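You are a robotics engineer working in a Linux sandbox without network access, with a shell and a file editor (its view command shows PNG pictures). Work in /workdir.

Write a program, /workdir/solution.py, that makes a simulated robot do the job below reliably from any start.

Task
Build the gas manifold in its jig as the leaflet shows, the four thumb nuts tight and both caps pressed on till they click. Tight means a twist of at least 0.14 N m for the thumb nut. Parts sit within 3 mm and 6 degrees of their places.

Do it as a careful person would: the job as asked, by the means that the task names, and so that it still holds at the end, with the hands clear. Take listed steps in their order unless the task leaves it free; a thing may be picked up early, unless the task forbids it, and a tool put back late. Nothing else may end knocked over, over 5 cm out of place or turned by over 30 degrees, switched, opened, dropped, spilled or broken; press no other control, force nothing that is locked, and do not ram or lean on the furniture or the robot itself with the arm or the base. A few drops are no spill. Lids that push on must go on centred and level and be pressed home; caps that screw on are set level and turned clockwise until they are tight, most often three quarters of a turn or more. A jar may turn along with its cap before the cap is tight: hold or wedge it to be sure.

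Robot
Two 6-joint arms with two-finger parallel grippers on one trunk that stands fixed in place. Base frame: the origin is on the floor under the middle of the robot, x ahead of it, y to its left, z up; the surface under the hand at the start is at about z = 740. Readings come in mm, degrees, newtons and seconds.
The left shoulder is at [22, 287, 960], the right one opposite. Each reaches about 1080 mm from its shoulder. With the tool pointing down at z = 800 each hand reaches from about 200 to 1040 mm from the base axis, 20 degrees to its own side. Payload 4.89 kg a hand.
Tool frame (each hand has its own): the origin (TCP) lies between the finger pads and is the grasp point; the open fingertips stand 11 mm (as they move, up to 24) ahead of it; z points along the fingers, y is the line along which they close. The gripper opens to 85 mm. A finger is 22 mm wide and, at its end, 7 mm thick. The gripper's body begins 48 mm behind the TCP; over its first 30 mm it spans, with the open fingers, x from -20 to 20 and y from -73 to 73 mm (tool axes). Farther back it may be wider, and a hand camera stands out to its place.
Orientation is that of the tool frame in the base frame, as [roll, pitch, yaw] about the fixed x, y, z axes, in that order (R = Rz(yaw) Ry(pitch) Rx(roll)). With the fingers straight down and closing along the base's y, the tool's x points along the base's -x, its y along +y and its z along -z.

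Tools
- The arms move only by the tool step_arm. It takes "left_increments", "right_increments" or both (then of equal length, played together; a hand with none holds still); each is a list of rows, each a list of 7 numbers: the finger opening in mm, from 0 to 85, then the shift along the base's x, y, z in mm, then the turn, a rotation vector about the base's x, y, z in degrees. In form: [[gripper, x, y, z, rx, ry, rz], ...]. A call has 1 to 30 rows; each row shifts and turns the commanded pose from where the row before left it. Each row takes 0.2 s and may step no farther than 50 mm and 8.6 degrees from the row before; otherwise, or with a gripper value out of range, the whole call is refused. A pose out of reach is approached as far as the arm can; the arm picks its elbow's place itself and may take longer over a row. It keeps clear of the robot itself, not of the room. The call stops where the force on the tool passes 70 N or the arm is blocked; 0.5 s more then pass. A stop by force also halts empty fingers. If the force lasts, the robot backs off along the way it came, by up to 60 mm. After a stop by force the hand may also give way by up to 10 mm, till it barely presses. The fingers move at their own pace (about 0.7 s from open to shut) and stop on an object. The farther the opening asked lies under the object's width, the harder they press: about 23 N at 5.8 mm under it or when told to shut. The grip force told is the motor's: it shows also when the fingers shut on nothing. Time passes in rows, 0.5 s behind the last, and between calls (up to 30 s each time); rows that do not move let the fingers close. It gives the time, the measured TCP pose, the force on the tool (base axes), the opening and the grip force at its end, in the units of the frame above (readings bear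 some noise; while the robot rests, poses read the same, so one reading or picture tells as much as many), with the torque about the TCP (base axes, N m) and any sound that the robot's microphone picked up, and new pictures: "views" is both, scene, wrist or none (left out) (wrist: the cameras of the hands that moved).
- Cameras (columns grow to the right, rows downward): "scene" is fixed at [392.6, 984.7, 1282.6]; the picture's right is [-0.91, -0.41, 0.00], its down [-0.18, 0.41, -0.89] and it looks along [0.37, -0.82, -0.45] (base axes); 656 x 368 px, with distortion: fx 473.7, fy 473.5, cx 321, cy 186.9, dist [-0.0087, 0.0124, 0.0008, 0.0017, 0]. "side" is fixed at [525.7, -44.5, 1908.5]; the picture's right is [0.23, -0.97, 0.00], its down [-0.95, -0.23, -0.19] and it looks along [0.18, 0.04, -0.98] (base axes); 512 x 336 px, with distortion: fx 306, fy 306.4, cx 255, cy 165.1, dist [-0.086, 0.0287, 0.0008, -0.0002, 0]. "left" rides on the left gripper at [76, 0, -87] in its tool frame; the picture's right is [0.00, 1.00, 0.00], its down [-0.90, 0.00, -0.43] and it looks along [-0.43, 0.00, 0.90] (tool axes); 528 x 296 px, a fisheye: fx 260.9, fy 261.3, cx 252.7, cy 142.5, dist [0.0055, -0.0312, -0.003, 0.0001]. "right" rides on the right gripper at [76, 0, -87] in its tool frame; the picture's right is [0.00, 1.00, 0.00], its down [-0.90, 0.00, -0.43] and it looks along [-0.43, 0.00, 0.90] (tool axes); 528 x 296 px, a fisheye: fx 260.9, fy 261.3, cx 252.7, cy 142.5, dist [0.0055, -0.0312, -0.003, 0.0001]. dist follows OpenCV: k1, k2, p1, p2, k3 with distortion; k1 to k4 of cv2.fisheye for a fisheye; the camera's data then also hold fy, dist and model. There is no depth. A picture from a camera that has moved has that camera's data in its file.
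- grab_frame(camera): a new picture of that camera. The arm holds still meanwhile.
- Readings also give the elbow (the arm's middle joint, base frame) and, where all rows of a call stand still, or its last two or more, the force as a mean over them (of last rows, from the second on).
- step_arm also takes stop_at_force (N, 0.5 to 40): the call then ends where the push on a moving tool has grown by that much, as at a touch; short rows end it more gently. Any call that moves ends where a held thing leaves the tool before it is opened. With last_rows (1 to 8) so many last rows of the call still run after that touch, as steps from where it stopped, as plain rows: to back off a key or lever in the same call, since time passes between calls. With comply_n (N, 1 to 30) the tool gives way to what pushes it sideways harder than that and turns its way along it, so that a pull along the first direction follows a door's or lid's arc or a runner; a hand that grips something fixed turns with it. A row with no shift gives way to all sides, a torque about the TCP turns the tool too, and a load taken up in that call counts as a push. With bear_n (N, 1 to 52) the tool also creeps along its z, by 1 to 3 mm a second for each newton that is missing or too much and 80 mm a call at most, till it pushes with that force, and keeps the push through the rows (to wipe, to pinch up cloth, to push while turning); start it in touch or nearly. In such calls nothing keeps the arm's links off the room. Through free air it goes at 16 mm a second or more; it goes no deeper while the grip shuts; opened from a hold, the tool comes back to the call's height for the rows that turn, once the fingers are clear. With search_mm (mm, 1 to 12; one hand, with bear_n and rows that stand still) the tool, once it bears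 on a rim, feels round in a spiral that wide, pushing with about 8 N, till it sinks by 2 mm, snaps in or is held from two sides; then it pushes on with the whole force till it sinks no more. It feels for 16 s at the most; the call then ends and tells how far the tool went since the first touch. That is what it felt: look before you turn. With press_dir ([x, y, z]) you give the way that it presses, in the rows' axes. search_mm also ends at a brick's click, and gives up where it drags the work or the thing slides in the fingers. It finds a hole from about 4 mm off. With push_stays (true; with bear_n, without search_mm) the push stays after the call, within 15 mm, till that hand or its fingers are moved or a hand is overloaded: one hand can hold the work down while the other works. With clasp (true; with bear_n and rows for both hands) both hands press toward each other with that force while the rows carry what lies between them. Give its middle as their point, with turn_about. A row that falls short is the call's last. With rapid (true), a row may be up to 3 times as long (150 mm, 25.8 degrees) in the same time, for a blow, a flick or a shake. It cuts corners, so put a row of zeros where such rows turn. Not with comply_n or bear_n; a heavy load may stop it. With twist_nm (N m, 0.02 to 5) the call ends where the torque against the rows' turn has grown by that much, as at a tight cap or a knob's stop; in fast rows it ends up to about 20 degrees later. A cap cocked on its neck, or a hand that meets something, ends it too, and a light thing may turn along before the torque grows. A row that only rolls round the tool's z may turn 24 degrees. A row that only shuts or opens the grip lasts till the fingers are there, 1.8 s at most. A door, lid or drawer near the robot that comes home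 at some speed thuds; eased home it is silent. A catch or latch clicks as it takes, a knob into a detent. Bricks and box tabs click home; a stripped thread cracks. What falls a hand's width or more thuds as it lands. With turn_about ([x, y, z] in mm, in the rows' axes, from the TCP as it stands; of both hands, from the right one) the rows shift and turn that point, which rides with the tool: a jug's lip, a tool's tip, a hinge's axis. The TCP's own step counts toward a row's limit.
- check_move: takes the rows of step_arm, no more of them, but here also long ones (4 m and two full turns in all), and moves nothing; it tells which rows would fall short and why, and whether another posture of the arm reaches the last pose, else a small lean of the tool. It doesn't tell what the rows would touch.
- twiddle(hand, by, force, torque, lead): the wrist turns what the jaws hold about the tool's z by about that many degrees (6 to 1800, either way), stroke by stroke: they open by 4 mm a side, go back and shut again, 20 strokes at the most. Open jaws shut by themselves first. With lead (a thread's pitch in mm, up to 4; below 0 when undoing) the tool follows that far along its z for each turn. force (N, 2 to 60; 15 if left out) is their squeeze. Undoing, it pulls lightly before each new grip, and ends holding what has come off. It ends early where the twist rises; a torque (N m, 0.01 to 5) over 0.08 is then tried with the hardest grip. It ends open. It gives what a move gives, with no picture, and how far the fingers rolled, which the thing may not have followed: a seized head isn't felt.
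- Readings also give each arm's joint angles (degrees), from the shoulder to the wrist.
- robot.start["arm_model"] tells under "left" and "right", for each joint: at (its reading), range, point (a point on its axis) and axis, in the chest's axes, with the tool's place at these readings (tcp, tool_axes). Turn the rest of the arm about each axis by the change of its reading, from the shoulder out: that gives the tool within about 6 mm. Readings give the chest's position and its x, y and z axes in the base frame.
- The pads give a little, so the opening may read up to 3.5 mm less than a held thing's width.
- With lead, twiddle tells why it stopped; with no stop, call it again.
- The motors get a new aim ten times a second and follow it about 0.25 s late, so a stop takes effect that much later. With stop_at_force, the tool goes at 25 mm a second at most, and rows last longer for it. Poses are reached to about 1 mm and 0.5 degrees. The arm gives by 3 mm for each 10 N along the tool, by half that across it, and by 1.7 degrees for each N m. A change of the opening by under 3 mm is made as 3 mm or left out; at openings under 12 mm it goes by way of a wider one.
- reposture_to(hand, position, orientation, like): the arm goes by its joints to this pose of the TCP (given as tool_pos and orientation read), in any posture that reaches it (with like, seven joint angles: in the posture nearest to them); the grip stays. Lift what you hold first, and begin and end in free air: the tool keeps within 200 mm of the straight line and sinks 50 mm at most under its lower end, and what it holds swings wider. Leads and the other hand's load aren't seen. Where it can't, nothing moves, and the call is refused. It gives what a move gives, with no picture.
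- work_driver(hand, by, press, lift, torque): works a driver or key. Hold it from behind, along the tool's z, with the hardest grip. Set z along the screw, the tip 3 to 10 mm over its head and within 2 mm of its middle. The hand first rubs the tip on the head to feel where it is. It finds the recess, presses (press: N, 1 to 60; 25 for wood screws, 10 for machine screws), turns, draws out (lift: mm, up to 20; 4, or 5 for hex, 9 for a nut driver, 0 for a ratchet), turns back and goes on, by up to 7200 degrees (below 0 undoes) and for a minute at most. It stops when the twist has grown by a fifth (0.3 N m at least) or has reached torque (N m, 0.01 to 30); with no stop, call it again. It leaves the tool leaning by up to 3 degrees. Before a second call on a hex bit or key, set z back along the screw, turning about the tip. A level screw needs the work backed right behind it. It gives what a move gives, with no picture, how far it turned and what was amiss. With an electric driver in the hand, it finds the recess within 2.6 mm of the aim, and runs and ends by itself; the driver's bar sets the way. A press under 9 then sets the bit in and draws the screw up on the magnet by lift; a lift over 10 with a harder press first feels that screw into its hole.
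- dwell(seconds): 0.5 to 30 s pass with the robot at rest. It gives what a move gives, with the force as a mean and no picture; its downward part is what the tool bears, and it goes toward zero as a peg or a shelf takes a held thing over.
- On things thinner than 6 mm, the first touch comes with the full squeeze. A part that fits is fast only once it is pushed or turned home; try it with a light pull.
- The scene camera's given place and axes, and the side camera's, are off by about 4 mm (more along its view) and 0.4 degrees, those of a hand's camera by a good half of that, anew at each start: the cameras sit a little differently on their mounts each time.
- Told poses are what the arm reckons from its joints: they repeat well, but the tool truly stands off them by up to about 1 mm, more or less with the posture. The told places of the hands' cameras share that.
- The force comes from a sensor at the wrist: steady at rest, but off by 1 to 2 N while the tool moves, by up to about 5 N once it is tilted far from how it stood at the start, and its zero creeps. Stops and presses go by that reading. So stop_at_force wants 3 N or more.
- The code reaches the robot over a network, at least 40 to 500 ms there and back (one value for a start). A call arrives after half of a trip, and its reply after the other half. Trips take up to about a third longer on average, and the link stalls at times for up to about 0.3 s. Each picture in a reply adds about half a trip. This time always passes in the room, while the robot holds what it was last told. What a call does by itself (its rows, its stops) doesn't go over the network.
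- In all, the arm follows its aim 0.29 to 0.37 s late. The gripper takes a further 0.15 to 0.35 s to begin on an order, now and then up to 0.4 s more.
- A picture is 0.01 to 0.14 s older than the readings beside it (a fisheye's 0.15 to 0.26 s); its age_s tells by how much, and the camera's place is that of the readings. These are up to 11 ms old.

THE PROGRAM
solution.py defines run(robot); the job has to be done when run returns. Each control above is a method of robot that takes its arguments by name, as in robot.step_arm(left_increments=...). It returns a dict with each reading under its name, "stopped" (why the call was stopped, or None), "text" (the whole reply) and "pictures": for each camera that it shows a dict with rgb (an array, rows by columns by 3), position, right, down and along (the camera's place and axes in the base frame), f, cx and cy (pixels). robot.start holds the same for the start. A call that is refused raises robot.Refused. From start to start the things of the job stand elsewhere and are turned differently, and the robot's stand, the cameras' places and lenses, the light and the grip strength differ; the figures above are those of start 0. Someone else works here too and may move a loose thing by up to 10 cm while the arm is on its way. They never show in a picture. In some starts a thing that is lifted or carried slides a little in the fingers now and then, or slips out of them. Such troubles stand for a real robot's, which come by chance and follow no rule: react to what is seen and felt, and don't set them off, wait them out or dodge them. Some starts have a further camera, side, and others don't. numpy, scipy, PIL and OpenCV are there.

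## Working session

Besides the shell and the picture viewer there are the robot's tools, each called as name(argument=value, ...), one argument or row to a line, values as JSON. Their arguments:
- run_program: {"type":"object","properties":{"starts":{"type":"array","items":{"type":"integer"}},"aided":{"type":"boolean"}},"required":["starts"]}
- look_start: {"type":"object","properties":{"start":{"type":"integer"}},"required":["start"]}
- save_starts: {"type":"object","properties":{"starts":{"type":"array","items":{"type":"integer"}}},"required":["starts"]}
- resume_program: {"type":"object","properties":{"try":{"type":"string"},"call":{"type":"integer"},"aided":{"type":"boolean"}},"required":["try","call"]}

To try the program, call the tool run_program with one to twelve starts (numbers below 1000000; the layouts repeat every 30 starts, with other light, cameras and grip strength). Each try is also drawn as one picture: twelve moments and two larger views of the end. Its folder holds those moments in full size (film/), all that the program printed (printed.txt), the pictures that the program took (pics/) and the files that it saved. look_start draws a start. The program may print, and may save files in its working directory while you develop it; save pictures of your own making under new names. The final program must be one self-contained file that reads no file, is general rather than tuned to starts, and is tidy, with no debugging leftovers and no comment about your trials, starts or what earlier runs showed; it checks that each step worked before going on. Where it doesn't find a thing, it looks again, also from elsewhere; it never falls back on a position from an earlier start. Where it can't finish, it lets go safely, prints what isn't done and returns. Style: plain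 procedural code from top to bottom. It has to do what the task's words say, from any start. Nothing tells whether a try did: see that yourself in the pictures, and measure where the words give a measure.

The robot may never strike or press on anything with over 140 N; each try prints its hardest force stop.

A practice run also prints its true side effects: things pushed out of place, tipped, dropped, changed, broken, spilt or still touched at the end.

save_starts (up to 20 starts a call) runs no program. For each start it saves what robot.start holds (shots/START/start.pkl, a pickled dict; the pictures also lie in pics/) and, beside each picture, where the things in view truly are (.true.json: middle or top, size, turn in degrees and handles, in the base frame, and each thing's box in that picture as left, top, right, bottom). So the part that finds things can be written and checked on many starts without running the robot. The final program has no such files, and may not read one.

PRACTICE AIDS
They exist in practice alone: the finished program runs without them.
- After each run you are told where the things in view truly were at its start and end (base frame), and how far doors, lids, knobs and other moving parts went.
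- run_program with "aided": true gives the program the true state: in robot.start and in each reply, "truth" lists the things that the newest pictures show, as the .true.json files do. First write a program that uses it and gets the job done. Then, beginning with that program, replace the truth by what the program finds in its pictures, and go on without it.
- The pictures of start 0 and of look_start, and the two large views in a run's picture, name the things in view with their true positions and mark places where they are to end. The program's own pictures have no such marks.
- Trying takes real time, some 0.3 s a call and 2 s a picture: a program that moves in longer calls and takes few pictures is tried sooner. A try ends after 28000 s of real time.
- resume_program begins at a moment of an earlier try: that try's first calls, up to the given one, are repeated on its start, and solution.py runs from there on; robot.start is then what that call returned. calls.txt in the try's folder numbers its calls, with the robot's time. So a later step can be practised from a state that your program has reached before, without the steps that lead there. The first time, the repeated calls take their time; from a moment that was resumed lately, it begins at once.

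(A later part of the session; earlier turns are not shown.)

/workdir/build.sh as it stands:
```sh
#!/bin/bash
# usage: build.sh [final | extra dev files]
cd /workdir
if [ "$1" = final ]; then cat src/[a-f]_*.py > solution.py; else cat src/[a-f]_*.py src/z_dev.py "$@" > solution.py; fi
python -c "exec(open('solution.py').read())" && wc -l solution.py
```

```bash
cd /workdir; cat src/f_job.py
```

```text
# ---------------------------------------------------------------- keeping track of the parts

def loose(kind=None):
    return [thing for thing in world["things"] if thing["seat"] is None and kind in (None, thing["kind"])
            and not any(thing is arm["load"] for arm in world["arms"])]


def others(thing):
    return [other for other in world["things"] if other is not thing]


def forget(thing):
    world["things"], world["lost"] = others(thing), thing
    if thing["seat"]:
        thing["seat"]["thing"] = None


def on_jig(thing):
    middle = apply(inverse(world["jig"]) @ thing["pose"], PARTS[thing["kind"]]["body"]["middle"])
    return abs(middle[0]) < 65 and -222 < middle[1] < 197


def just_seen(thing):
    return thing["found_with"] is world["last_view"]


def look(arm):
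    view = make_view(arm, world["robot"].grab_frame(camera=arm["name"])["pictures"][arm["name"]])
    if "tray" in world:
        mark_parts(view)
    world["last_view"] = view
    return view


def views_from(arm, tools):
    use(arm)["grip"] = 85
    views = []
    for tool in tools:
        travel(arm, tool)
        views.append(look(arm))
    return views


def survey(attempt):
    """Pictures of the whole table; each further attempt takes them from other places."""
    views, shift = [], 45 * np.array([np.sin(2.2 * attempt), np.sin(1.3 * attempt), -(attempt % 2)])
    for arm, ys in zip(world["arms"], ((140, 350, 560), (-70, -250, -430))):
        places = [(690, y, 980) for y in ys] + [(850, y, 980) for y in ys[::-1]]
        views += views_from(arm, [hand_at(place + shift, 20 * np.sin(3 * attempt)) for place in places])
    return views


def update(views):
    """Forgets the loose parts that these views should show but don't, and adds what is new."""
    for thing in loose():
        mask_things(views, others(thing), PARTS[thing["kind"]]["paint"])
        near = [view for view in best_views(views, thing["pose"][:3, 3]) if pixel_size(view, thing["pose"][:3, 3]) < 2]
        score, shown = overlap(thing["kind"], thing["pose"], near) if near else (1, 0)
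        if shown > 0.6 and score < 0.4:
            forget(thing)
    find_things(views)


def look_round(point):
    """Three pictures from different sides of a point."""
    arm = world["arms"][int(point[1] < 0)]
    heading = np.degrees(np.arctan2(*posture(arm, hand_at(point))[3][1::-1]))
    tools = [hand_at((*point[:2], TABLE + 150), heading + yaw) for yaw in (-100, 0, 100)]
    tools.sort(key=lambda tool: abs(posture(arm, tool)[1] - np.sign(posture(arm, arm["tool"])[1] + 0.1) * 180))
    update(views_from(arm, tools))
    for thing in filter(just_seen, loose()):
        thing["checked"] = True


def search(seat):
    """Looks for a part that is missing or can't be had: where it was, at doubtful parts, all over the table."""
    kind = seat["kind"]
    doubtful = [thing for thing in loose() if not thing.get("checked") and (thing["kind"] == kind or (
        PARTS[thing["kind"]]["paint"] == PARTS[kind]["paint"] and (thing["score"] < 0.72 or surplus(thing["kind"]) > 0)))]
    if doubtful and not world["lost"] and seat["searches"] != 1:
        forget(min(doubtful, key=lambda thing: thing["score"]))
    if world["lost"] and kind != "pipe":
        look_round(world["lost"]["pose"][:3, 3])
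    elif seat["searches"] % 3 == 2 and kind != "pipe":
        for y in (-150, 0, 150):
            look_round(apply(world["jig"], y * Y))
    else:
        world["surveys"] += 1
        views = survey(world["surveys"])
        for thing in loose():
            forget(thing)
        find_things(views)
    world["lost"] = None
    seat["searches"] += 1


def get_bearings():
    """Finds the jig, calibrates both cameras on it, and finds all else on the table."""
    views = []
    for attempt in range(3):
        views += survey(attempt)
        if find_jig(views):
            break
    else:
        raise RuntimeError("the jig wasn't found")
    for arm in world["arms"][::-1]:
        place = apply(world["jig"], (-30, 130 * arm["side"] - 20, 140))
        views += views_from(arm, [hand_at(place, yaw * arm["side"], pitch)
                                  for yaw, pitch in ((90, -30), (0, 30), (-110, 0), (0, 0), (110, 0))])
    calibrate(views)
    for attempt in range(3, 6):
        if map_table(views):
            break
        views += survey(attempt)
    else:
        raise RuntimeError("the tray or the leaflet wasn't found")
    for view in views:
        mark_parts(view)
    find_things(views)
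    world["last_view"] = None


def jig_in(view):
    """The jig's pose as this one view has it, which takes out the arm's error in this posture."""
    mask_things([view], world["things"])
    return fit(JIG, world["jig"], [view], (1.5, 1.5, 0.4, 0, 0, 0.1), (3, 2, 1.2, 0.8))


# ---------------------------------------------------------------- handling the parts

def inspect(plan):
    """Looks at the plan's thing from over it and from aside, and works out anew what it is and how it lies."""
    arm, thing = use(plan["arm"]), plan["thing"]
    aside = plan["pick"][:3, 1] * (1, 1, 0)
    aside *= -np.sign(aside @ posture(arm, plan["pick"])[3] + 1e-6)
    along = thing["pose"][:3, 1] * (1, 1, 0)
    shifts = [130 * along, -130 * along] if thing["kind"] == "pipe" else [0 * along]
    arm["grip"], views = WIDE_OPEN, []
    for shift in [85 * UP + 55 * aside + shift for shift in shifts] + [38 * UP]:
        travel(arm, shifted(plan["pick"], shift))
        views.append(look(arm))
    forget(thing)
    if thing["kind"] == "pipe":
        mask_things(views, world["things"])
        thing = fit_pipe([thing["pose"], thing["pose"] @ yawed(180)], views, views, (8, 5, 3, 1.5))
        world["things"] += [thing] if thing["score"] > 0.52 else []
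    update(views)


def grasp(plan):
    """Takes the thing, and notes how it sits in the hand once the pads have centred it."""
    arm, thing, grip = plan["arm"], plan["thing"], plan["grip"]
    set_grip(arm, grip["width"] + GAP)
    left = descend(arm, plan["pick"], 10.0, 0.0, 6.0)
    if left < 3:
        set_grip(arm, 0)
    if left >= 3 or not (grip["width"] - 4 if grip["firm"] else 2) < arm["opening"] < grip["width"] + 2.5:
        world["missed"].append(plan["pick"])
        set_grip(arm, grip["width"] + GAP)
        raise RuntimeError(f"the fingers didn't get hold of the {thing['kind']}")
    hold = inverse(arm["tool"]) @ plan["start"]
    centre = apply(hold, grip["centre"])
    hold = turned_about(hold, swing(hold[:3, :3] @ grip["tool"][:3, 1], Y), centre)
    arm.update(load=thing, hold=shifted(hold, -centre * Y), width=min(grip["width"], arm["opening"] + 4))


def let_go(arm):
    """Opens the fingers a little, and draws them up off the part."""
    thing, arm["load"] = arm["load"], None
    set_grip(arm, arm["width"] + GAP)
    lift(arm, 30 * unit(UP - arm["tool"][:3, 1] * arm["tool"][2, 1]))
    return thing


def lay_down(arm):
    """Lowers the load onto whatever is under it."""
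    feel(arm, (TABLE - arm["tool"][2, 3]) * UP)
    forget(let_go(arm))


def put_down(plan):
    arm = plan["arm"]
    goal = plan["goal"] @ plan["turn"] @ inverse(arm["hold"])
    travel(arm, goal)
    descend(arm, goal, 6.0, 6.0)
    let_go(arm)["pose"] = plan["lying"]


def set_aside(arm, seat):
    """Puts the load down on the table, to take it afresh."""
    thing = arm["load"]
    its = PARTS[thing["kind"]]
    costs = np.full((len(its["turns"]), len(its["grips"])), np.inf)
    costs[0, np.abs(its["tools"] - inverse(arm["hold"])).sum((1, 2)).argmin()] = 0
    plan = plan_relay(thing, seat, its, [(arm, costs)], obstacles(thing))
    if plan:
        put_down(plan)
    else:
        lay_down(arm)


def insert(plan, seat):
    """Feels the load into its seat and lets go of it there. The fingers may land before the part does."""
    arm, its = plan["arm"], PARTS[seat["kind"]]
    tool = plan["turn"] @ inverse(arm["hold"])
    landing = max(intrusion(obstacles(arm["load"])[0], (plan["goal"] @ tool)[None],
                            gripper(round(arm["width"]))["tips"])[0], 0)
    world["clicked"] = False
    for width in (3, 5):
        travel(arm, shifted(plan["goal"] @ tool, (its["entry"] + 8) * UP))
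        goal = seat_pose(seat, jig_in(look(arm))) @ tool
        left = descend(arm, goal, its["entry"] + 3, 2.0)
        if left > landing + 2.5:
            press(arm, its["push"], search_mm=width)
            left = arm["tool"][2, 3] - goal[2, 3]
        if world["clicked"] and "cap" in seat["kind"] or -5 < left < max(landing, its["drop"]) + 2.5:
            break
        move(arm, shifted(arm["tool"], (its["entry"] + 8 - left) * UP))
    else:
        raise RuntimeError(f"the {seat['kind']} didn't go into its seat")
    if "cap" in seat["kind"] and not world["clicked"]:
        press(arm, its["push"])
    seat["thing"] = let_go(arm)
    seat["thing"].update(seat=seat, pose=seat_pose(seat, world["jig"]))


def shows_seated(arm, seat):
    """Whether a picture shows the seat's part in its place."""
    arm["grip"] = WIDE_OPEN
    travel(arm, shifted(arm["tool"], 15 * UP))
    view = look(arm)
    jig = jig_in(view)
    mask_things([view], others(seat["thing"]), PARTS[seat["kind"]]["paint"])
    (both, either, _), shift = cover(seat["kind"], seat_pose(seat, jig), view, 6)
    return both / (either + 0.05) > 0.55 and np.linalg.norm(shift) < 3


def height_error(seat, point, push=0):
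    """Touches a point of the seat's part with the shut fingers, after a push on it. Gives how high it stands."""
    arm, goal = plan_tool(PROBE, seat_pose(seat, world["jig"]) @ pose(point), drop=1.5)
    arm["grip"] = 0
    travel(arm, shifted(goal, 14 * UP))
    goal = shifted(goal, (jig_in(look(arm)) - world["jig"])[:3, 3])
    left = descend(arm, goal, 6.0, 4.0, 6.0)
    if push and left > -3:
        press(arm, push)
        left = descend(arm, goal, 6.0, 4.0, 6.0)
    move(arm, shifted(arm["tool"], 12 * UP))
    return left


def holds_fast(stopped):
    """Whether a twiddle ended at the torque, or with the fingers slipping at a twist that is enough."""
    slip = re.search(r"at about (\d+\.\d+) N m", stopped or "")
    return float(slip[1]) >= 0.16 if slip else "torque" in (stopped or "")


def screw(seat, turned, by):
    """Turns a nut on from so many degrees by more. Gives how far it is on, and whether it twice held fast."""
    def following(tool):
        return shifted(tool, -np.clip(turned / 360 * THREAD_LEAD, 0, THREAD_LENGTH - 1) * UP)

    arm, goal = plan_tool(TWIST, seat_pose(seat, world["jig"]), seat["thing"])
    arm["grip"] = opening = 22 + GAP + 2
    travel(arm, shifted(goal, 20 * UP))
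    goal = shifted(goal, (jig_in(look(arm)) - world["jig"])[:3, 3])
    there = descend(arm, following(goal), 14.0, 0.0, 6.0) < 3
    set_grip(arm, 0 if there else opening)
    if abs(arm["opening"] - 22) > 4:
        set_grip(arm, opening)
        raise RuntimeError("the nut isn't on its stud")
    arm["grip"], end, stops = opening, turned + by, 0
    while stops < 2 and (end - turned) * by > 0:
        reply = read(world["robot"].twiddle(hand=arm["name"], by=math.copysign(720, by),
                                            lead=math.copysign(THREAD_LEAD, by), torque=TIGHT if by > 0 else 2 * TIGHT))
        turned += math.copysign(max(abs(reply["fingers rolled"]), 1), by)
        stops = stops + 1 if holds_fast(reply["stopped"]) else 0
        if by < 0 and arm["opening"] < 24:
            break
        settle(arm, following(goal))
    set_grip(arm, opening)
    lift(arm, 25 * UP)
    return turned, stops == 2


def tighten(seat):
    """Screws a nut down till it is tight. One that binds early or never does is undone and started again."""
    thread = 360 * THREAD_LENGTH / THREAD_LEAD
    for _ in range(2):
        turned, fast = screw(seat, 0, thread + 1080)
        if fast and height_error(seat, 35 * UP) < -THREAD_LENGTH / 2 + 1.5 * (turned > 0.85 * thread):
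            return True
        screw(seat, turned, -turned - 360)
    return False


def finish(arm, seat):
    """Does what is left to do once a part is in its seat, and tells whether all is well."""
    kind = seat["kind"]
    if kind in ("valve", "seal"):
        return shows_seated(arm, seat)
    if kind == "pipe":
        return all(abs(height_error(seat, (0, y, TUBE + 8.2))) < 2.5 for y in (75, -75))
    if kind == "nut":
        return tighten(seat)
    top = PARTS[kind]["body"]["skin"][:, 2].max() * UP
    if kind == "saddle":
        return abs(height_error(seat, top)) < 2.5 or abs(height_error(seat, top, 15)) < 2.5
    return abs(height_error(seat, top, 0 if world["clicked"] else 40)) < (2.8 if world["clicked"] else 1.2)


def advance(seat):
    """Makes one move towards filling the seat. A part that has gone missing is looked for first."""
    missing = surplus(seat["kind"]) < 0
    plan = None if missing and seat["searches"] < 2 else plan_for(seat)
    if not plan:
        return search(seat)
    if not missing:
        world["lost"], seat["searches"] = None, 0
    arm, thing = plan["arm"], plan["thing"]
    near = distance(plan["pick"][:2, 3], arm["tool"][:2, 3]) < 25 and \
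        np.linalg.norm(turn_vector(plan["pick"][:3, :3] @ arm["tool"][:3, :3].T)) < 25
    if not (just_seen(thing) and world["last_view"]["arm"] is arm and (near or seat["looks"] > 2)):
        seat["looks"] += 1
        return inspect(plan)
    if not near:
        travel(arm, shifted(plan["pick"], 38 * UP))
    world["last_view"], seat["looks"] = None, 0
    grasp(plan)
    if "lying" in plan:
        return put_down(plan)
    insert(plan, seat)
    if not finish(arm, seat):
        raise RuntimeError(f"the {seat['kind']} doesn't sit right")
    seat["done"] = True
    print(f"{seat['kind']} at {seat['place'][1]:.0f} mm: done")


def recover(seat):
    """After a mishap: puts down what the hands hold, lifts them clear, and no longer trusts the seat."""
    for arm in world["arms"]:
        if arm["load"]:
            set_aside(arm, seat)
        if arm["tool"][2, 3] < TABLE + 120:
            lift(arm, 30 * UP)
    if seat["thing"]:
        forget(seat["thing"])


def succeeds(action, *arguments):
    try:
        action(*arguments)
        return True
    except Exception as mishap:
        print(mishap)
        return False


def fill(seat):
    """Works on one seat till it is done, starting afresh after each mishap."""
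    for _ in range(40):
        if not succeeds(advance, seat) and not any(succeeds(recover, seat) for _ in range(3)):
            break
        if seat["done"] or seat["searches"] > 8:
            break
    return seat["done"]


def run(robot):
    world.clear()
    world.update(robot=robot, things=[], seats=make_seats(), missed=[], lost=None, last_view=None, surveys=0,
                 clicked=False, chest=np.array(robot.start["chest position"], float),
                 fixed=np.full(MAP_SIZE, TABLE, np.float32),
                 arms=[{"name": name, "side": side, "offset": np.zeros(3), "bias": np.zeros(3), "mount": np.eye(4),
                        "table": None, "grip": 85, "load": None} for name, side in (("left", 1), ("right", -1))])
    read(robot.start)
    if succeeds(get_bearings):
        for seat in world["seats"]:
            if not fill(seat):
                break
    for arm in world["arms"]:
        if arm["load"]:
            succeeds(lay_down, arm)
        succeeds(park, arm)
    left = [seat["kind"] for seat in world["seats"] if not seat["done"]]
    print("Not done: " + ", ".join(left) if left else "The manifold is built.")
```

```bash
cd /workdir/tmp; export OMP_NUM_THREADS=1; cat ../src/z_dev.py ../src/y_drop.py ../src/y_notight.py; (time python st.py 3 35) 2>&1 | tail -20 &
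(time python kt.py 3 ) 2>&1 | tail -10; wait
```

```text
# ---------------------------------------------------------------- DEV ONLY
import pickle, time, traceback
np.set_printoptions(precision=1, suppress=True, linewidth=200)
DEV = {"calls": [], "clock": 0, "truth": [], "pics": 0, "log": None}
NAME={'manifold pipe':'pipe','stud valve':'valve','spigot seal':'seal','pipe saddle':'saddle','thumb nut':'nut','test point cap':'test point cap','inlet dust cap':'inlet cap'}
def log(*a):
    if DEV["log"] is None: DEV["log"] = open(DEV.get("logname", "log.txt"), "w")
    print(f"[{DEV['clock']:.0f} c{len(DEV['calls'])} p{DEV['pics']}]", *a, file=DEV["log"], flush=True)
class Rec:
    def __init__(s, robot):
        s.r = robot; s.start = robot.start; s.Refused = robot.Refused
        s.f = None if DEV.get("replay") else open("rec.pkl", "wb")
        if s.f: pickle.dump({k: v for k, v in robot.start.items() if k != "pictures"}, s.f)
    def __getattr__(s, name):
        def call(**k):
            r = getattr(s.r, name)(**k)
            DEV["calls"].append(name); DEV["clock"] = r.get("clock", DEV["clock"])
            if name == "grab_frame": DEV["pics"] += 1; DEV["truth"] = r.get("truth") or []
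            if s.f:
                q = {a: b for a, b in r.items() if a not in ("text", "pictures", "truth") or (a == "truth" and name == "grab_frame")}
                q["pictures"] = {c: dict(p, rgb=cv2.imencode(".png", p["rgb"])[1]) for c, p in (r.get("pictures") or {}).items()}
                pickle.dump((name, k, q), s.f); s.f.flush()
            if name == "twiddle" or "bear_n" in k or (r.get("stopped") and "changed by as much" not in r["stopped"]) or r.get("heard"):
                log("   ", name, (r.get("stopped") or "")[:75], {a: b for a, b in r.items() if a in ("heard", "fingers rolled") or "went since" in a})
            return r
        return call
def bbc(kind, where):
    s = PARTS[kind]["body"]["skin"]; return apply(where, (s.min(0) + s.max(0)) / 2)
def vs(thing, where=None):
    where = thing["pose"] if where is None else where
    c = bbc(thing["kind"], where); t = f"{thing['kind']} {c.round()} tilt {angle(where[:3, 2], UP):.0f} s{thing['score']:.2f}"
    T = [u for u in DEV["truth"] if NAME.get(u["name"]) == thing["kind"]]
    if T:
        u = min(T, key=lambda u: distance(u["centre"], c))
        if distance(u["centre"], c) < 35: t += f" true-est {u['centre'] - c} tilt {u['tilt']}"
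    return t
def wrap(name, before=None, after=None):
    f = globals()[name]
    def g(*a, **k):
        if before: before(*a, **k)
        r = f(*a, **k)
        if after: after(r, *a, **k)
        return r
    globals()[name] = g
def hand(arm, tool):
    a = attitude(tool); return f"{arm['name'][0]} {a[:3].round()} tilt {angle(tool[:3,2],-UP):.0f} cam {tool[2,0]*-1:.1f} yaw {a[5]:.0f}"
def _plan(p, seat):
    if not p: return log("plan: none for", seat["kind"], [vs(t) for t in loose(seat["kind"])])
    log("plan", "relay" if "lying" in p else "direct", f"{p['cost']:.1f}", vs(p["thing"]), "|", hand(p["arm"], p["pick"]), "->", hand(p["arm"], p["goal"] @ p["turn"] @ p["grip"]["tool"]))
wrap("plan_for", after=_plan)
def _found(r, views):
    for t in world["things"]:
        if not t.get("logged"):
            t["logged"] = 1
            if len(views) < 20 or t["score"] < 0.7: log("  found", vs(t), f"shown {t['shown']:.2f}")
    if len(views) > 5: log("things", len(world["things"]), sorted(t["kind"] for t in world["things"]) == sorted(s["kind"] for s in world["seats"]))
wrap("find_things", after=_found)
wrap("calibrate", after=lambda r, v: log("jig", world["jig"][:3, 3], [(a["mount"][:3, 3], a["offset"]) for a in world["arms"]]))
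wrap("descend", after=lambda r, arm, goal, *a, **k: log(f"  descend left {r:.1f} lateral", (arm["tool"] - goal)[:2, 3]))
wrap("grasp", after=lambda r, p: log(f"  grasp opening {p['arm']['opening']:.1f}"))
wrap("jig_in", after=lambda r, v: DEV.update(jig=(r - world["jig"])[:3, 3]))
def _jig(r, view):
    t = view["arm"]["load"]
    if t: log("  hover jig", DEV["jig"], vs(t))
wrap("jig_in", after=_jig)
def succeeds(action, *arguments):
    try:
        action(*arguments); return True
    except Exception as mishap:
        if isinstance(mishap, SystemError): raise
        if not isinstance(mishap, RuntimeError): log(traceback.format_exc()); print(traceback.format_exc()[-300:])
        print(mishap); return False
wrap("shows_seated", after=lambda r, arm, seat: log("  seated", r, vs(seat["thing"])))
wrap("search", before=lambda k: log("search", k["kind"], k["searches"], world["lost"] and world["lost"]["pose"][:3, 3]))
_print = print
def print(*a, **k):
    if "file" in k: return _print(*a, **k)
    log("##", *a)
    if not str(a[0]).endswith("done"): _print(f"{DEV['clock']:.0f}", str(a)[:150])
_run = run
def run(robot):
    t = time.time()
    try: _run(Rec(robot))
    except Exception: log(traceback.format_exc()); _print(traceback.format_exc()[-600:])
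    _print(f"sim {DEV['clock']:.0f} s, real {time.time() - t:.0f} s, cpu {time.process_time():.0f}, pics {DEV['pics']}")

import random
DROP = {"valve": 0.4, "seal": 0.4, "pipe": 0.4, "saddle": 0.6, "nut": 0.6, "test point cap": 0.7, "inlet cap": 0.7}
_insert0, _follow0 = insert, follow
def insert(plan, seat):
    if "rng" not in DEV: DEV["rng"] = random.Random(int(world["jig"][1, 3] * 1000))
    if not seat.get("tried"):
        seat["tried"] = True
        DEV["drop"] = DEV["rng"].random() < DROP[seat["kind"]]
    try: _insert0(plan, seat)
    finally: DEV["drop"] = False
def follow(arm, route, stride=45.0):
    if DEV.get("drop") and arm["load"] and distance(route[0, :2], route[-1, :2]) > 30:
        DEV["drop"] = False
        r = DEV["rng"]; d = np.linalg.norm(route[:, :2] - route[-1, :2], axis=1)
        back = r.uniform(0, 70) if r.random() < 0.75 else r.uniform(0, d[0])
        k = max(int(np.abs(d - back).argmin()), 1)
        _follow0(arm, route[:k + 1], stride)
        log("DROP", arm["load"]["kind"], apply(inverse(world["jig"]), bbc(arm["load"]["kind"], arm["load"]["pose"])))
        name = arm["name"] + "_increments"
        world["robot"].step_arm(**{name: [[float(arm["opening"] + 8), 0, 0, 0, 0, 0, 0]] * 2})
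        set_grip(arm, 0)
        route = route[k:]
        if len(route) < 2: return
    _follow0(arm, route, stride)

_finish0 = finish
def finish(arm, seat):
    if seat["kind"] == "nut":
        log("  nut height", height_error(seat, (0, 0, 35)))
        return True
    return _finish0(arm, seat)
3 [805. 112.]
  {'inspect': 19, 'grasp': 19} sim 832 cpu 12 spare 12.6 roll 155

real	0m13.045s
user	0m11.848s
sys	0m0.977s
3 19  True missed [] t 15.6 [  34. -337.] 0 [224. -53.] -3 [ 613 1279 -535  734]
35 19 pipe0.69 seal0.70 test0.69 sadd0.62 True missed [] t 18.7 [  34. -336.] 0 [235.  93.] -3 [ 610 1243 -487  788]

real	0m49.360s
user	0m47.742s
sys	0m1.036s
```

```bash
cd /workdir/tmp; cat st.py kt.py rt.py
```

```text
"""survey test on all layouts; GAIN=l,r overexposes"""
import sys,glob,os
exec(open('vt.py').read().split("if __name__")[0])
exec(open('rp.py').read().split('NAME=')[1].split('\n',1)[1].replace('def setup','def setup_r').replace('def sheet','def sheet_r'))
GAIN=list(map(float,os.environ.get('GAIN','0,0').split(',')))
_mv=make_view
def make_view(arm,p):
    g=GAIN[arm['side']<0]
    if g:
        if 'gain' not in arm: arm['gain']=g/np.median(p['rgb'][30:170,150:380,0])
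        p=dict(p,rgb=np.clip(p['rgb']*arm['gain'],0,255).astype(np.uint8))
    return _mv(arm,p)
def world_for(i):
    runs=sorted(glob.glob(f'/workdir/runs/01[45679]_start{i}')+glob.glob(f'/workdir/runs/020_start{i}'))
    if runs:
        R,F,S=setup_r(os.path.basename(runs[-1])); T={}
        for v in S:
            for t in v['truth'] or []:
                if t['name'] in NAME: T[t['name'],tuple(t['centre'])]=t
        T=list(T.values())
    else:
        S,C,T=load(i); find_jig(S); calibrate(S+C); map_table(S+C); S=S+C
    for v in S: mark_parts(v)
    return S,T
if __name__=='__main__':
  for i in map(int,sys.argv[1:]):
    S,T=world_for(i); t2=time.time(); find_things(S); out=[]
    for t in world['things']:
        c=bbc(t['kind'],t['pose']); m=min(T,key=lambda u:distance(u['centre'],c)); e=c-m['centre']; tilt=angle(t['pose'][:3,2],UP)
        good=NAME[m['name']]==t['kind'] and np.linalg.norm(e)<4.5 and abs(tilt-m['tilt'])<5 or (np.linalg.norm(e)>40 and t['score']>.7 and round(tilt) in (0,78) and t['kind']!='pipe'); m['hit']=distance(m['centre'],c)<15 or m.get('hit')
        out.append(('' if good and t['score']>.7 else f"{t['kind'][:4]}{t['score']:.2f}")+('' if good else f"<{c.round()} tilt {tilt:.0f} true {m['name']} {e.round(1)} {m['tilt']}>"))
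    rel=lambda n:((inverse(world['jig'])@world[n])[:2,3].round(),round(turn_vector(world[n][:3,:3])[2]))
    xs,ys=np.nonzero(world['top'])
    print(i,len(out),' '.join(filter(None,out)),sorted(t['kind'] for t in world['things'])==sorted(s['kind'] for s in make_seats()),'missed',[(m['name'],m['centre']) for m in T if not m.get('hit')],'t %.1f'%(time.time()-t2),*rel('tray'),*rel('leaflet'),np.array([xs.min()+400,xs.max()+400,ys.min()-850,ys.max()-850]),flush=True)
    for t in world['things']: t['found_with']={}
    world['last_view']=None
    if not any(GAIN): pickle.dump(world,open(f'w{i}.pkl','wb'))
import sys,os
exec(open('vt.py').read().split("if __name__")[0])
class Fake:
    class Refused(Exception): pass
    def __init__(s): s.p={'left':hand_at((520,520,1000)),'right':hand_at((520,-520,1000))}; s.o={'left':85,'right':85}; s.t=0; s.w=0; s.low=99; s.spare=99; s.roll=0
    def rep(s,**k):
        r={'stopped':None,**k}
        for a in world['arms']:
            n=a['name']; r[n+'_tool_pos']=s.p[n][:3,3]-a['offset']; r[n+'_orientation']=Rotation.from_matrix(s.p[n][:3,:3]).as_euler('xyz',degrees=True); r[n+'_opening']=s.o[n]
        return r
    def step_arm(s,**k):
        n='left' if 'left_increments' in k else 'right'; rows=np.array(k[n+'_increments']); a=world['arms'][n=='right']
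        assert 1<=len(rows)<=30 and np.linalg.norm(rows[:,1:4],axis=1).max()<=50 and np.linalg.norm(rows[:,4:],axis=1).max()<=8.6,rows
        for w in rows:
            q=posture(a,s.p[n])[1]
            s.p[n]=pose(s.p[n][:3,3]+w[1:4],turn(w[4:])@s.p[n][:3,:3]); sp,ro=posture(a,s.p[n])[:2]; s.spare=min(s.spare,sp); s.roll=max(s.roll,abs(ro)); assert abs(ro-q)<30
        s.o[n]=max(rows[-1,0],s.w if rows[-1,0]==0 else 0); s.t+=.2*len(rows)+.75
        if 'bear_n' in k: s.t+=5
        return s.rep()
    def twiddle(s,**k): return s.rep(**{'stopped':'torque','fingers rolled':720})
def hand(arm, tool):
    a = attitude(tool); return f"{arm['name'][0]} t{angle(tool[:3,2],-UP):.0f} y{a[5]:.0f}"
def look(arm):
    F.t+=.5; v={'arm':arm}; world['last_view']=v; return v
def inspect(plan):
    arm=use(plan['arm']); arm['grip']=WIDE_OPEN; N['inspect']+=1
    for h in(85,38): travel(arm,shifted(plan['pick'],h*UP)); v=look(arm)
    plan['thing']['found_with']=v
jig_in=lambda v:world['jig']
shows_seated=lambda a,s:True
_g=grasp
def grasp(p):
    F.w=p['grip']['width']; _g(p); N['grasp']+=1
    if 'lying' in p or p['cost']>4 or V: print('    ','relay' if 'lying' in p else 'direct',p['thing']['kind'],bbc(p['thing']['kind'],p['start']).round(),f"{p['cost']:.1f}",hand(p['arm'],p['pick']),'->',p['goal'][:3,3].round(),hand(p['arm'],p['goal']@p['turn']@p['grip']['tool']))
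_h=height_error
def height_error(seat,*a):
    F.w=0; _h(seat,*a); world['clicked']=True; return -THREAD_LENGTH*(seat['kind']=='nut')
def search(seat): raise KeyError(seat['kind'])
_print=print
def print(*a,**k):
    if not str(a[0]).endswith('done'): _print(*a,**k)
def setup(i):
    f=f'w{i}.pkl'
    if not os.path.exists(f):
        runs=[d for d in glob.glob(f'/workdir/runs/01[456]_start{i}')]
        if runs:
            G={}; exec('import pickle\n'+open('rp.py').read().split('NAME=')[1].split('\n',1)[1].replace('def setup','def setup_r'),globals())
            S=setup_r(os.path.basename(runs[0]))[2]; C=[]
        else:
            S,C,T=load(i); find_jig(S); calibrate(S+C); map_table(S+C)
        for v in S+C: mark_parts(v)
        find_things(S+C)
        for t in world['things']: t['found_with']={}
        world['last_view']=None; pickle.dump(world,open(f,'wb'))
    world.clear(); world.update(pickle.load(open(f,'rb'))); world.update(seats=make_seats(),missed=[],lost=None,clicked=False,last_view=None,chest=np.array([0,0,960.]))
def play(seats):
    global F,N
    F=world['robot']=Fake(); read(F.rep()); N={'inspect':0,'grasp':0}; t=time.time()
    for seat in seats:
        try:
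            for k in range(12):
                advance(seat)
                if seat['done']: break
            else: print('   LOOP',seat['kind'])
        except (KeyError,RuntimeError) as e: print('   FAIL',seat['kind'],seat['place'],repr(e),[bbc(t['kind'],t['pose']).round() for t in loose(seat['kind'])])
    print(f'  {N} sim {F.t:.0f} cpu {time.time()-t:.0f} spare {F.spare:.1f} roll {F.roll:.0f}',flush=True)
V=os.environ.get('V')
if __name__=='__main__':
  for i in map(int,sys.argv[1:]):
    setup(i); print(i,world['jig'][:2,3].round()); play(world['seats'])
"""recovery planner test: rt.py kind zone layouts... ; zone t(able), j(ig), y (tray)"""
import sys,os
exec(open('kt.py').read().split("if __name__=='__main__':")[0].replace("'vt.py').read().split(\"if __name__\")[0]","'vt.py').read().split('if __na'+'me__')[0]"))
kind={'g':'test point cap','i':'inlet cap'}.get(sys.argv[1],sys.argv[1]); zone=sys.argv[2]
def grasp(p):
    F.w=p['grip']['width']; _g(p); LOG.append(('' if any(g is p['grip'] for g in PARTS[kind]['grips']) else 'r')+(f"R{nearest_rest(kind,p['lying'])[0]['rank']}" if 'lying' in p else 'D')+f"({angle(p['pick'][:3,2],-UP):.0f},{angle((p['goal']@p['turn']@p['grip']['tool'])[:3,2],-UP):.0f})")
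stat={}
for i in map(int,sys.argv[3:]):
  rng=np.random.default_rng(i)
  for wi,way in enumerate(PARTS[kind]['rests']):
   for rep in range(int(os.environ.get('N',2))):
    setup(i); seats=world['seats']; own=[s for s in seats if s['kind']==kind]; seat=own[rng.integers(len(own))]
    for s in seats:
        if s is seat: break
        t=loose(s['kind'])[0]; t.update(seat=s,pose=seat_pose(s,world['jig'])); s['thing']=t
    th=loose(kind)[0]; world['things']=[t for t in world['things'] if t is th or t['kind']!=kind or t['seat']]
    maps=obstacles(th); home=th['pose'][:2,3]
    for k in range(3000):
        spot=home+rng.normal(size=2)*50 if zone=='t' else apply(world['jig' if zone=='j' else 'tray'],(rng.uniform(-55,55),rng.uniform(-200,180) if zone=='j' else rng.uniform(-75,75),0))[:2]
        P=shifted(lying_at(kind,way,rng.uniform(0,360),spot),{'t':0,'j':PLATE_TOP,'y':TRAY_TOP}[zone]*UP)
        pts=apply(P,PARTS[kind]['body']['points'])
        if (heights_at(maps[0],pts)<pts[:,2]+.6).all() and heights_at(world['top'],pts).all(): break
    else: continue
    th['pose']=tidied(kind,P); F=world['robot']=Fake(); read(F.rep()); N={'inspect':0,'grasp':0}; LOG=[]; t0=time.time(); surplus=lambda k:0; res='LOOP'
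    try:
        for k in range(14):
            advance(seat)
            if seat['done']: res='ok'; break
    except (KeyError,RuntimeError) as e: res='FAIL '+repr(e)[:30]
    stat.setdefault(wi,[]).append(res=='ok')
    if res!='ok' or V or len(LOG)>3: _print(i,'rest',wi,spot.round(),(spot-world['jig'][:2,3]).round(),'x',P[:2,0].round(1),'z',P[:2,2].round(1),res,' '.join(LOG),'cpu %.0f'%(time.time()-t0),flush=True)
_print(kind,zone,{k:f'{sum(v)}/{len(v)}' for k,v in stat.items()})
```

```bash
cd /workdir/tmp; export OMP_NUM_THREADS=1; cp -r ../src src_v020
(nice -n 19 python st.py $(seq 0 29) 58 > st_all.txt 2>&1; nice -n 19 python kt.py $(seq 0 29) > kt_all.txt 2>&1; for k in saddle g pipe; do nice -n 19 python rt.py $k t 0 5 12 > rt_$k.t.txt 2>&1; done) > /dev/null 2>&1 &
cd /workdir; ./build.sh
```

```text
1764 solution.py
```

run_program(
  starts=[35,38,104,135],
  aided=true,
)

```text
start 35: the program ran to its end; ended at 2184 s after 884 calls; force stops 0; side effects: none; picture: runs/023_start35/film.png
truly, at the start (base frame, mm): manifold pipe middle [953.0, 151.0, 773.0], turned -88.0 degrees; stud valve middle [675.0, 326.0, 760.0], turned 123.0 degrees; pipe saddle middle [777.0, -302.0, 752.0], turned 148.0 degrees; stud valve middle [955.0, 419.0, 760.0], turned 55.0 degrees; spigot seal middle [814.0, -155.0, 764.0], turned -90.0 degrees; pipe saddle middle [690.0, -19.0, 752.0], turned -93.0 degrees; stud valve middle [827.0, 416.0, 760.0], turned 111.0 degrees; pipe saddle middle [939.0, -280.0, 752.0], turned -159.0 degrees; stud valve middle [760.0, 531.0, 760.0], turned -108.0 degrees; pipe saddle middle [673.0, 48.0, 752.0], turned 149.0 degrees; thumb nut middle [708.0, -294.0, 749.0], turned -173.0 degrees; thumb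 nut middle [905.0, 114.0, 749.0], turned -121.0 degrees; thumb nut middle [1019.0, -104.0, 749.0], turned -67.0 degrees; thumb nut middle [733.0, -115.0, 749.0], turned 124.0 degrees; inlet dust cap middle [693.0, 457.0, 749.0], turned 8.0 degrees; test point cap middle [952.0, 503.0, 748.0], turned -115.0 degrees
truly, at the end (base frame, mm): manifold pipe middle [805.0, 149.0, 807.0], turned -90.0 degrees; stud valve middle [797.0, 200.0, 772.0], turned -89.0 degrees; spigot seal middle [805.0, 275.0, 780.0], turned -65.0 degrees; pipe saddle middle [805.0, 126.0, 790.0], turned 91.0 degrees; stud valve middle [798.0, 125.0, 772.0], turned -89.0 degrees; pipe saddle middle [804.0, 275.0, 790.0], turned -89.0 degrees; stud valve middle [797.0, 50.0, 772.0], turned -89.0 degrees; pipe saddle middle [805.0, 50.0, 790.0], turned -88.0 degrees; stud valve middle [797.0, 275.0, 772.0], turned -89.0 degrees; pipe saddle middle [805.0, 200.0, 790.0], turned 91.0 degrees; thumb nut middle [824.0, 275.0, 797.0], turned -156.0 degrees; thumb nut middle [825.0, 125.0, 797.0], turned -95.0 degrees; thumb nut middle [824.0, 50.0, 797.0], turned -169.0 degrees; thumb nut middle [824.0, 200.0, 797.0], turned -177.0 degrees; inlet dust cap middle [805.0, -34.0, 836.0], turned -35.0 degrees; test point cap middle [805.0, 308.0, 813.0], turned -146.0 degrees
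414 (RuntimeError("the seal doesn't sit right"),)
2184 ('The manifold is built.',)
sim 2184 s, real 2907 s, cpu 114, pics 128

start 38: the program ran to its end; ended at 1924 s after 810 calls; force stops 0; side effects: none; picture: runs/023_start38/film.png
truly, at the start (base frame, mm): manifold pipe middle [945.0, 90.0, 773.0], turned -96.0 degrees; stud valve middle [810.0, 437.0, 760.0], turned 169.0 degrees; spigot seal middle [814.0, -165.0, 764.0], turned -90.0 degrees; pipe saddle middle [710.0, 1.0, 752.0], turned -177.0 degrees; stud valve middle [722.0, 333.0, 760.0], turned -33.0 degrees; spigot seal middle [814.0, -205.0, 764.0], turned -90.0 degrees; pipe saddle middle [984.0, -255.0, 752.0], turned 44.0 degrees; stud valve middle [955.0, 363.0, 760.0], turned 144.0 degrees; spigot seal middle [814.0, -245.0, 764.0], turned -90.0 degrees; pipe saddle middle [684.0, 164.0, 752.0], turned 119.0 degrees; stud valve middle [798.0, 543.0, 760.0], turned 116.0 degrees; spigot seal middle [814.0, -285.0, 764.0], turned -90.0 degrees; pipe saddle middle [680.0, -193.0, 752.0], turned 39.0 degrees; thumb nut middle [661.0, -111.0, 749.0], turned -160.0 degrees; thumb nut middle [936.0, -159.0, 749.0], turned 84.0 degrees; thumb nut middle [1008.0, -160.0, 749.0], turned -82.0 degrees
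truly, at the end (base frame, mm): manifold pipe middle [805.0, 99.0, 807.0], turned -90.0 degrees; stud valve middle [798.0, 150.0, 772.0], turned -89.0 degrees; pipe saddle middle [805.0, 75.0, 790.0], turned -89.0 degrees; stud valve middle [798.0, 225.0, 772.0], turned -90.0 degrees; spigot seal middle [805.0, 149.0, 780.0], turned -149.0 degrees; pipe saddle middle [805.0, 0.0, 790.0], turned 91.0 degrees; stud valve middle [797.0, 75.0, 772.0], turned -89.0 degrees; pipe saddle middle [805.0, 151.0, 790.0], turned 91.0 degrees; stud valve middle [798.0, 0.0, 772.0], turned -89.0 degrees; pipe saddle middle [805.0, 224.0, 790.0], turned 90.0 degrees; thumb nut middle [825.0, 225.0, 797.0], turned 138.0 degrees; thumb nut middle [824.0, 75.0, 797.0], turned -95.0 degrees; thumb nut middle [825.0, 0.0, 797.0], turned -167.0 degrees; thumb nut middle [825.0, 150.0, 797.0], turned 180.0 degrees; inlet dust cap middle [805.0, -85.0, 836.0], turned 6.0 degrees; test point cap middle [804.0, 257.0, 813.0], turned -54.0 degrees
1924 ('The manifold is built.',)
sim 1924 s, real 2570 s, cpu 68, pics 108

start 104: the program ran to its end; ended at 1946 s after 790 calls; force stops 0; side effects: none; picture: runs/023_start104/film.png
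truly, at the start (base frame, mm): manifold pipe middle [980.0, 99.0, 773.0], turned -90.0 degrees; stud valve middle [766.0, 362.0, 760.0], turned 98.0 degrees; spigot seal middle [864.0, -165.0, 764.0], turned -90.0 degrees; pipe saddle middle [743.0, 116.0, 752.0], turned -107.0 degrees; stud valve middle [727.0, 238.0, 760.0], turned -88.0 degrees; spigot seal middle [864.0, -205.0, 764.0], turned -90.0 degrees; pipe saddle middle [699.0, -253.0, 752.0], turned -33.0 degrees; stud valve middle [1024.0, 388.0, 760.0], turned 26.0 degrees; spigot seal middle [864.0, -245.0, 764.0], turned -90.0 degrees; pipe saddle middle [764.0, 26.0, 752.0], turned -4.0 degrees; stud valve middle [789.0, 544.0, 760.0], turned 28.0 degrees; spigot seal middle [864.0, -285.0, 764.0], turned -90.0 degrees; pipe saddle middle [708.0, -155.0, 752.0], turned -23.0 degrees; thumb nut middle [775.0, -173.0, 749.0], turned 9.0 degrees; thumb nut middle [705.0, 50.0, 749.0], turned 171.0 degrees; thumb nut middle [1034.0, -93.0, 749.0], turned 71.0 degrees
truly, at the end (base frame, mm): manifold pipe middle [855.0, 98.0, 807.0], turned -90.0 degrees; stud valve middle [847.0, 75.0, 772.0], turned -90.0 degrees; pipe saddle middle [855.0, 224.0, 790.0], turned -89.0 degrees; stud valve middle [848.0, 225.0, 772.0], turned -89.0 degrees; pipe saddle middle [855.0, 0.0, 790.0], turned -88.0 degrees; stud valve middle [847.0, 0.0, 772.0], turned -89.0 degrees; spigot seal middle [855.0, 74.0, 780.0], turned -76.0 degrees; pipe saddle middle [855.0, 149.0, 790.0], turned 91.0 degrees; stud valve middle [847.0, 150.0, 772.0], turned -89.0 degrees; spigot seal middle [855.0, 150.0, 780.0], turned -178.0 degrees; pipe saddle middle [855.0, 75.0, 790.0], turned 91.0 degrees; thumb nut middle [874.0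, 75.0, 797.0], turned 138.0 degrees; thumb nut middle [875.0, 225.0, 797.0], turned 115.0 degrees; thumb nut middle [874.0, 0.0, 797.0], turned 81.0 degrees; thumb nut middle [874.0, 150.0, 797.0], turned 139.0 degrees; inlet dust cap middle [856.0, -85.0, 836.0], turned 112.0 degrees
1946 ('The manifold is built.',)
sim 1946 s, real 2586 s, cpu 77, pics 113

start 135: the program ran to its end; ended at 3604 s after 1602 calls; force stops 0; side effects: none; picture: runs/023_start135/film.png
truly, at the start (base frame, mm): manifold pipe middle [942.0, 88.0, 773.0], turned 94.0 degrees; stud valve middle [966.0, 410.0, 760.0], turned 143.0 degrees; pipe saddle middle [842.0, -484.0, 752.0], turned 100.0 degrees; stud valve middle [865.0, 450.0, 760.0], turned 13.0 degrees; pipe saddle middle [956.0, -233.0, 752.0], turned -150.0 degrees; stud valve middle [662.0, 203.0, 760.0], turned -48.0 degrees; pipe saddle middle [682.0, -354.0, 752.0], turned 29.0 degrees; stud valve middle [813.0, 293.0, 760.0], turned 75.0 degrees; pipe saddle middle [691.0, -48.0, 752.0], turned 148.0 degrees; thumb nut middle [676.0, -172.0, 749.0], turned -58.0 degrees; thumb nut middle [670.0, -248.0, 749.0], turned 102.0 degrees; thumb nut middle [850.0, -222.0, 749.0], turned 74.0 degrees; thumb nut middle [1047.0, -367.0, 749.0], turned 177.0 degrees; inlet dust cap middle [759.0, 471.0, 749.0], turned 48.0 degrees; test point cap middle [744.0, 344.0, 748.0], turned -23.0 degrees
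truly, at the end (base frame, mm): manifold pipe middle [806.0, -2.0, 807.0], turned -90.0 degrees; stud valve middle [798.0, -101.0, 772.0], turned -90.0 degrees; pipe saddle middle [805.0, 48.0, 790.0], turned 90.0 degrees; stud valve middle [797.0, 49.0, 772.0], turned -90.0 degrees; pipe saddle middle [805.0, -101.0, 790.0], turned -90.0 degrees; stud valve middle [798.0, 124.0, 772.0], turned -90.0 degrees; pipe saddle middle [805.0, -25.0, 790.0], turned 90.0 degrees; stud valve middle [798.0, -26.0, 772.0], turned -90.0 degrees; spigot seal middle [806.0, 124.0, 780.0], turned 111.0 degrees; pipe saddle middle [805.0, 124.0, 790.0], turned 90.0 degrees; thumb nut middle [825.0, 124.0, 797.0], turned 25.0 degrees; thumb nut middle [824.0, 49.0, 797.0], turned -72.0 degrees; thumb nut middle [825.0, -26.0, 797.0], turned 168.0 degrees; thumb nut middle [825.0, -101.0, 797.0], turned 177.0 degrees; inlet dust cap middle [693.0, -81.0, 749.0], turned 78.0 degrees; test point cap middle [805.0, 156.0, 813.0], turned -40.0 degrees
1918 (RuntimeError('the inlet cap slipped out of the fingers'),)
2013 (RuntimeError("the inlet cap didn't go into its seat"),)
2103 (RuntimeError("the inlet cap didn't go into its seat"),)
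2197 (RuntimeError("the inlet cap didn't go into its seat"),)
2292 (RuntimeError("the inlet cap didn't go into its seat"),)
2386 (RuntimeError("the inlet cap didn't go into its seat"),)
2480 (RuntimeError("the inlet cap didn't go into its seat"),)
2571 (RuntimeError("the inlet cap didn't go into its seat"),)
2659 (RuntimeError("the inlet cap didn't go into its seat"),)
2753 (RuntimeError("the inlet cap didn't go into its seat"),)
2842 (RuntimeError("the inlet cap didn't go into its seat"),)
2941 (RuntimeError("the inlet cap didn't go into its seat"),)
3033 (RuntimeError("the inlet cap didn't go into its seat"),)
3128 (RuntimeError("the inlet cap didn't go into its seat"),)
3213 (RuntimeError("the inlet cap didn't go into its seat"),)
3307 (RuntimeError("the inlet cap didn't go into its seat"),)
3394 (RuntimeError("the inlet cap didn't go into its seat"),)
3486 (RuntimeError("the inlet cap didn't go into its seat"),)
3574 (RuntimeError("the inlet cap didn't go into its seat"),)
3604 ('Not done: inlet cap',)
sim 3604 s, real 5502 s, cpu 127, pics 183
```

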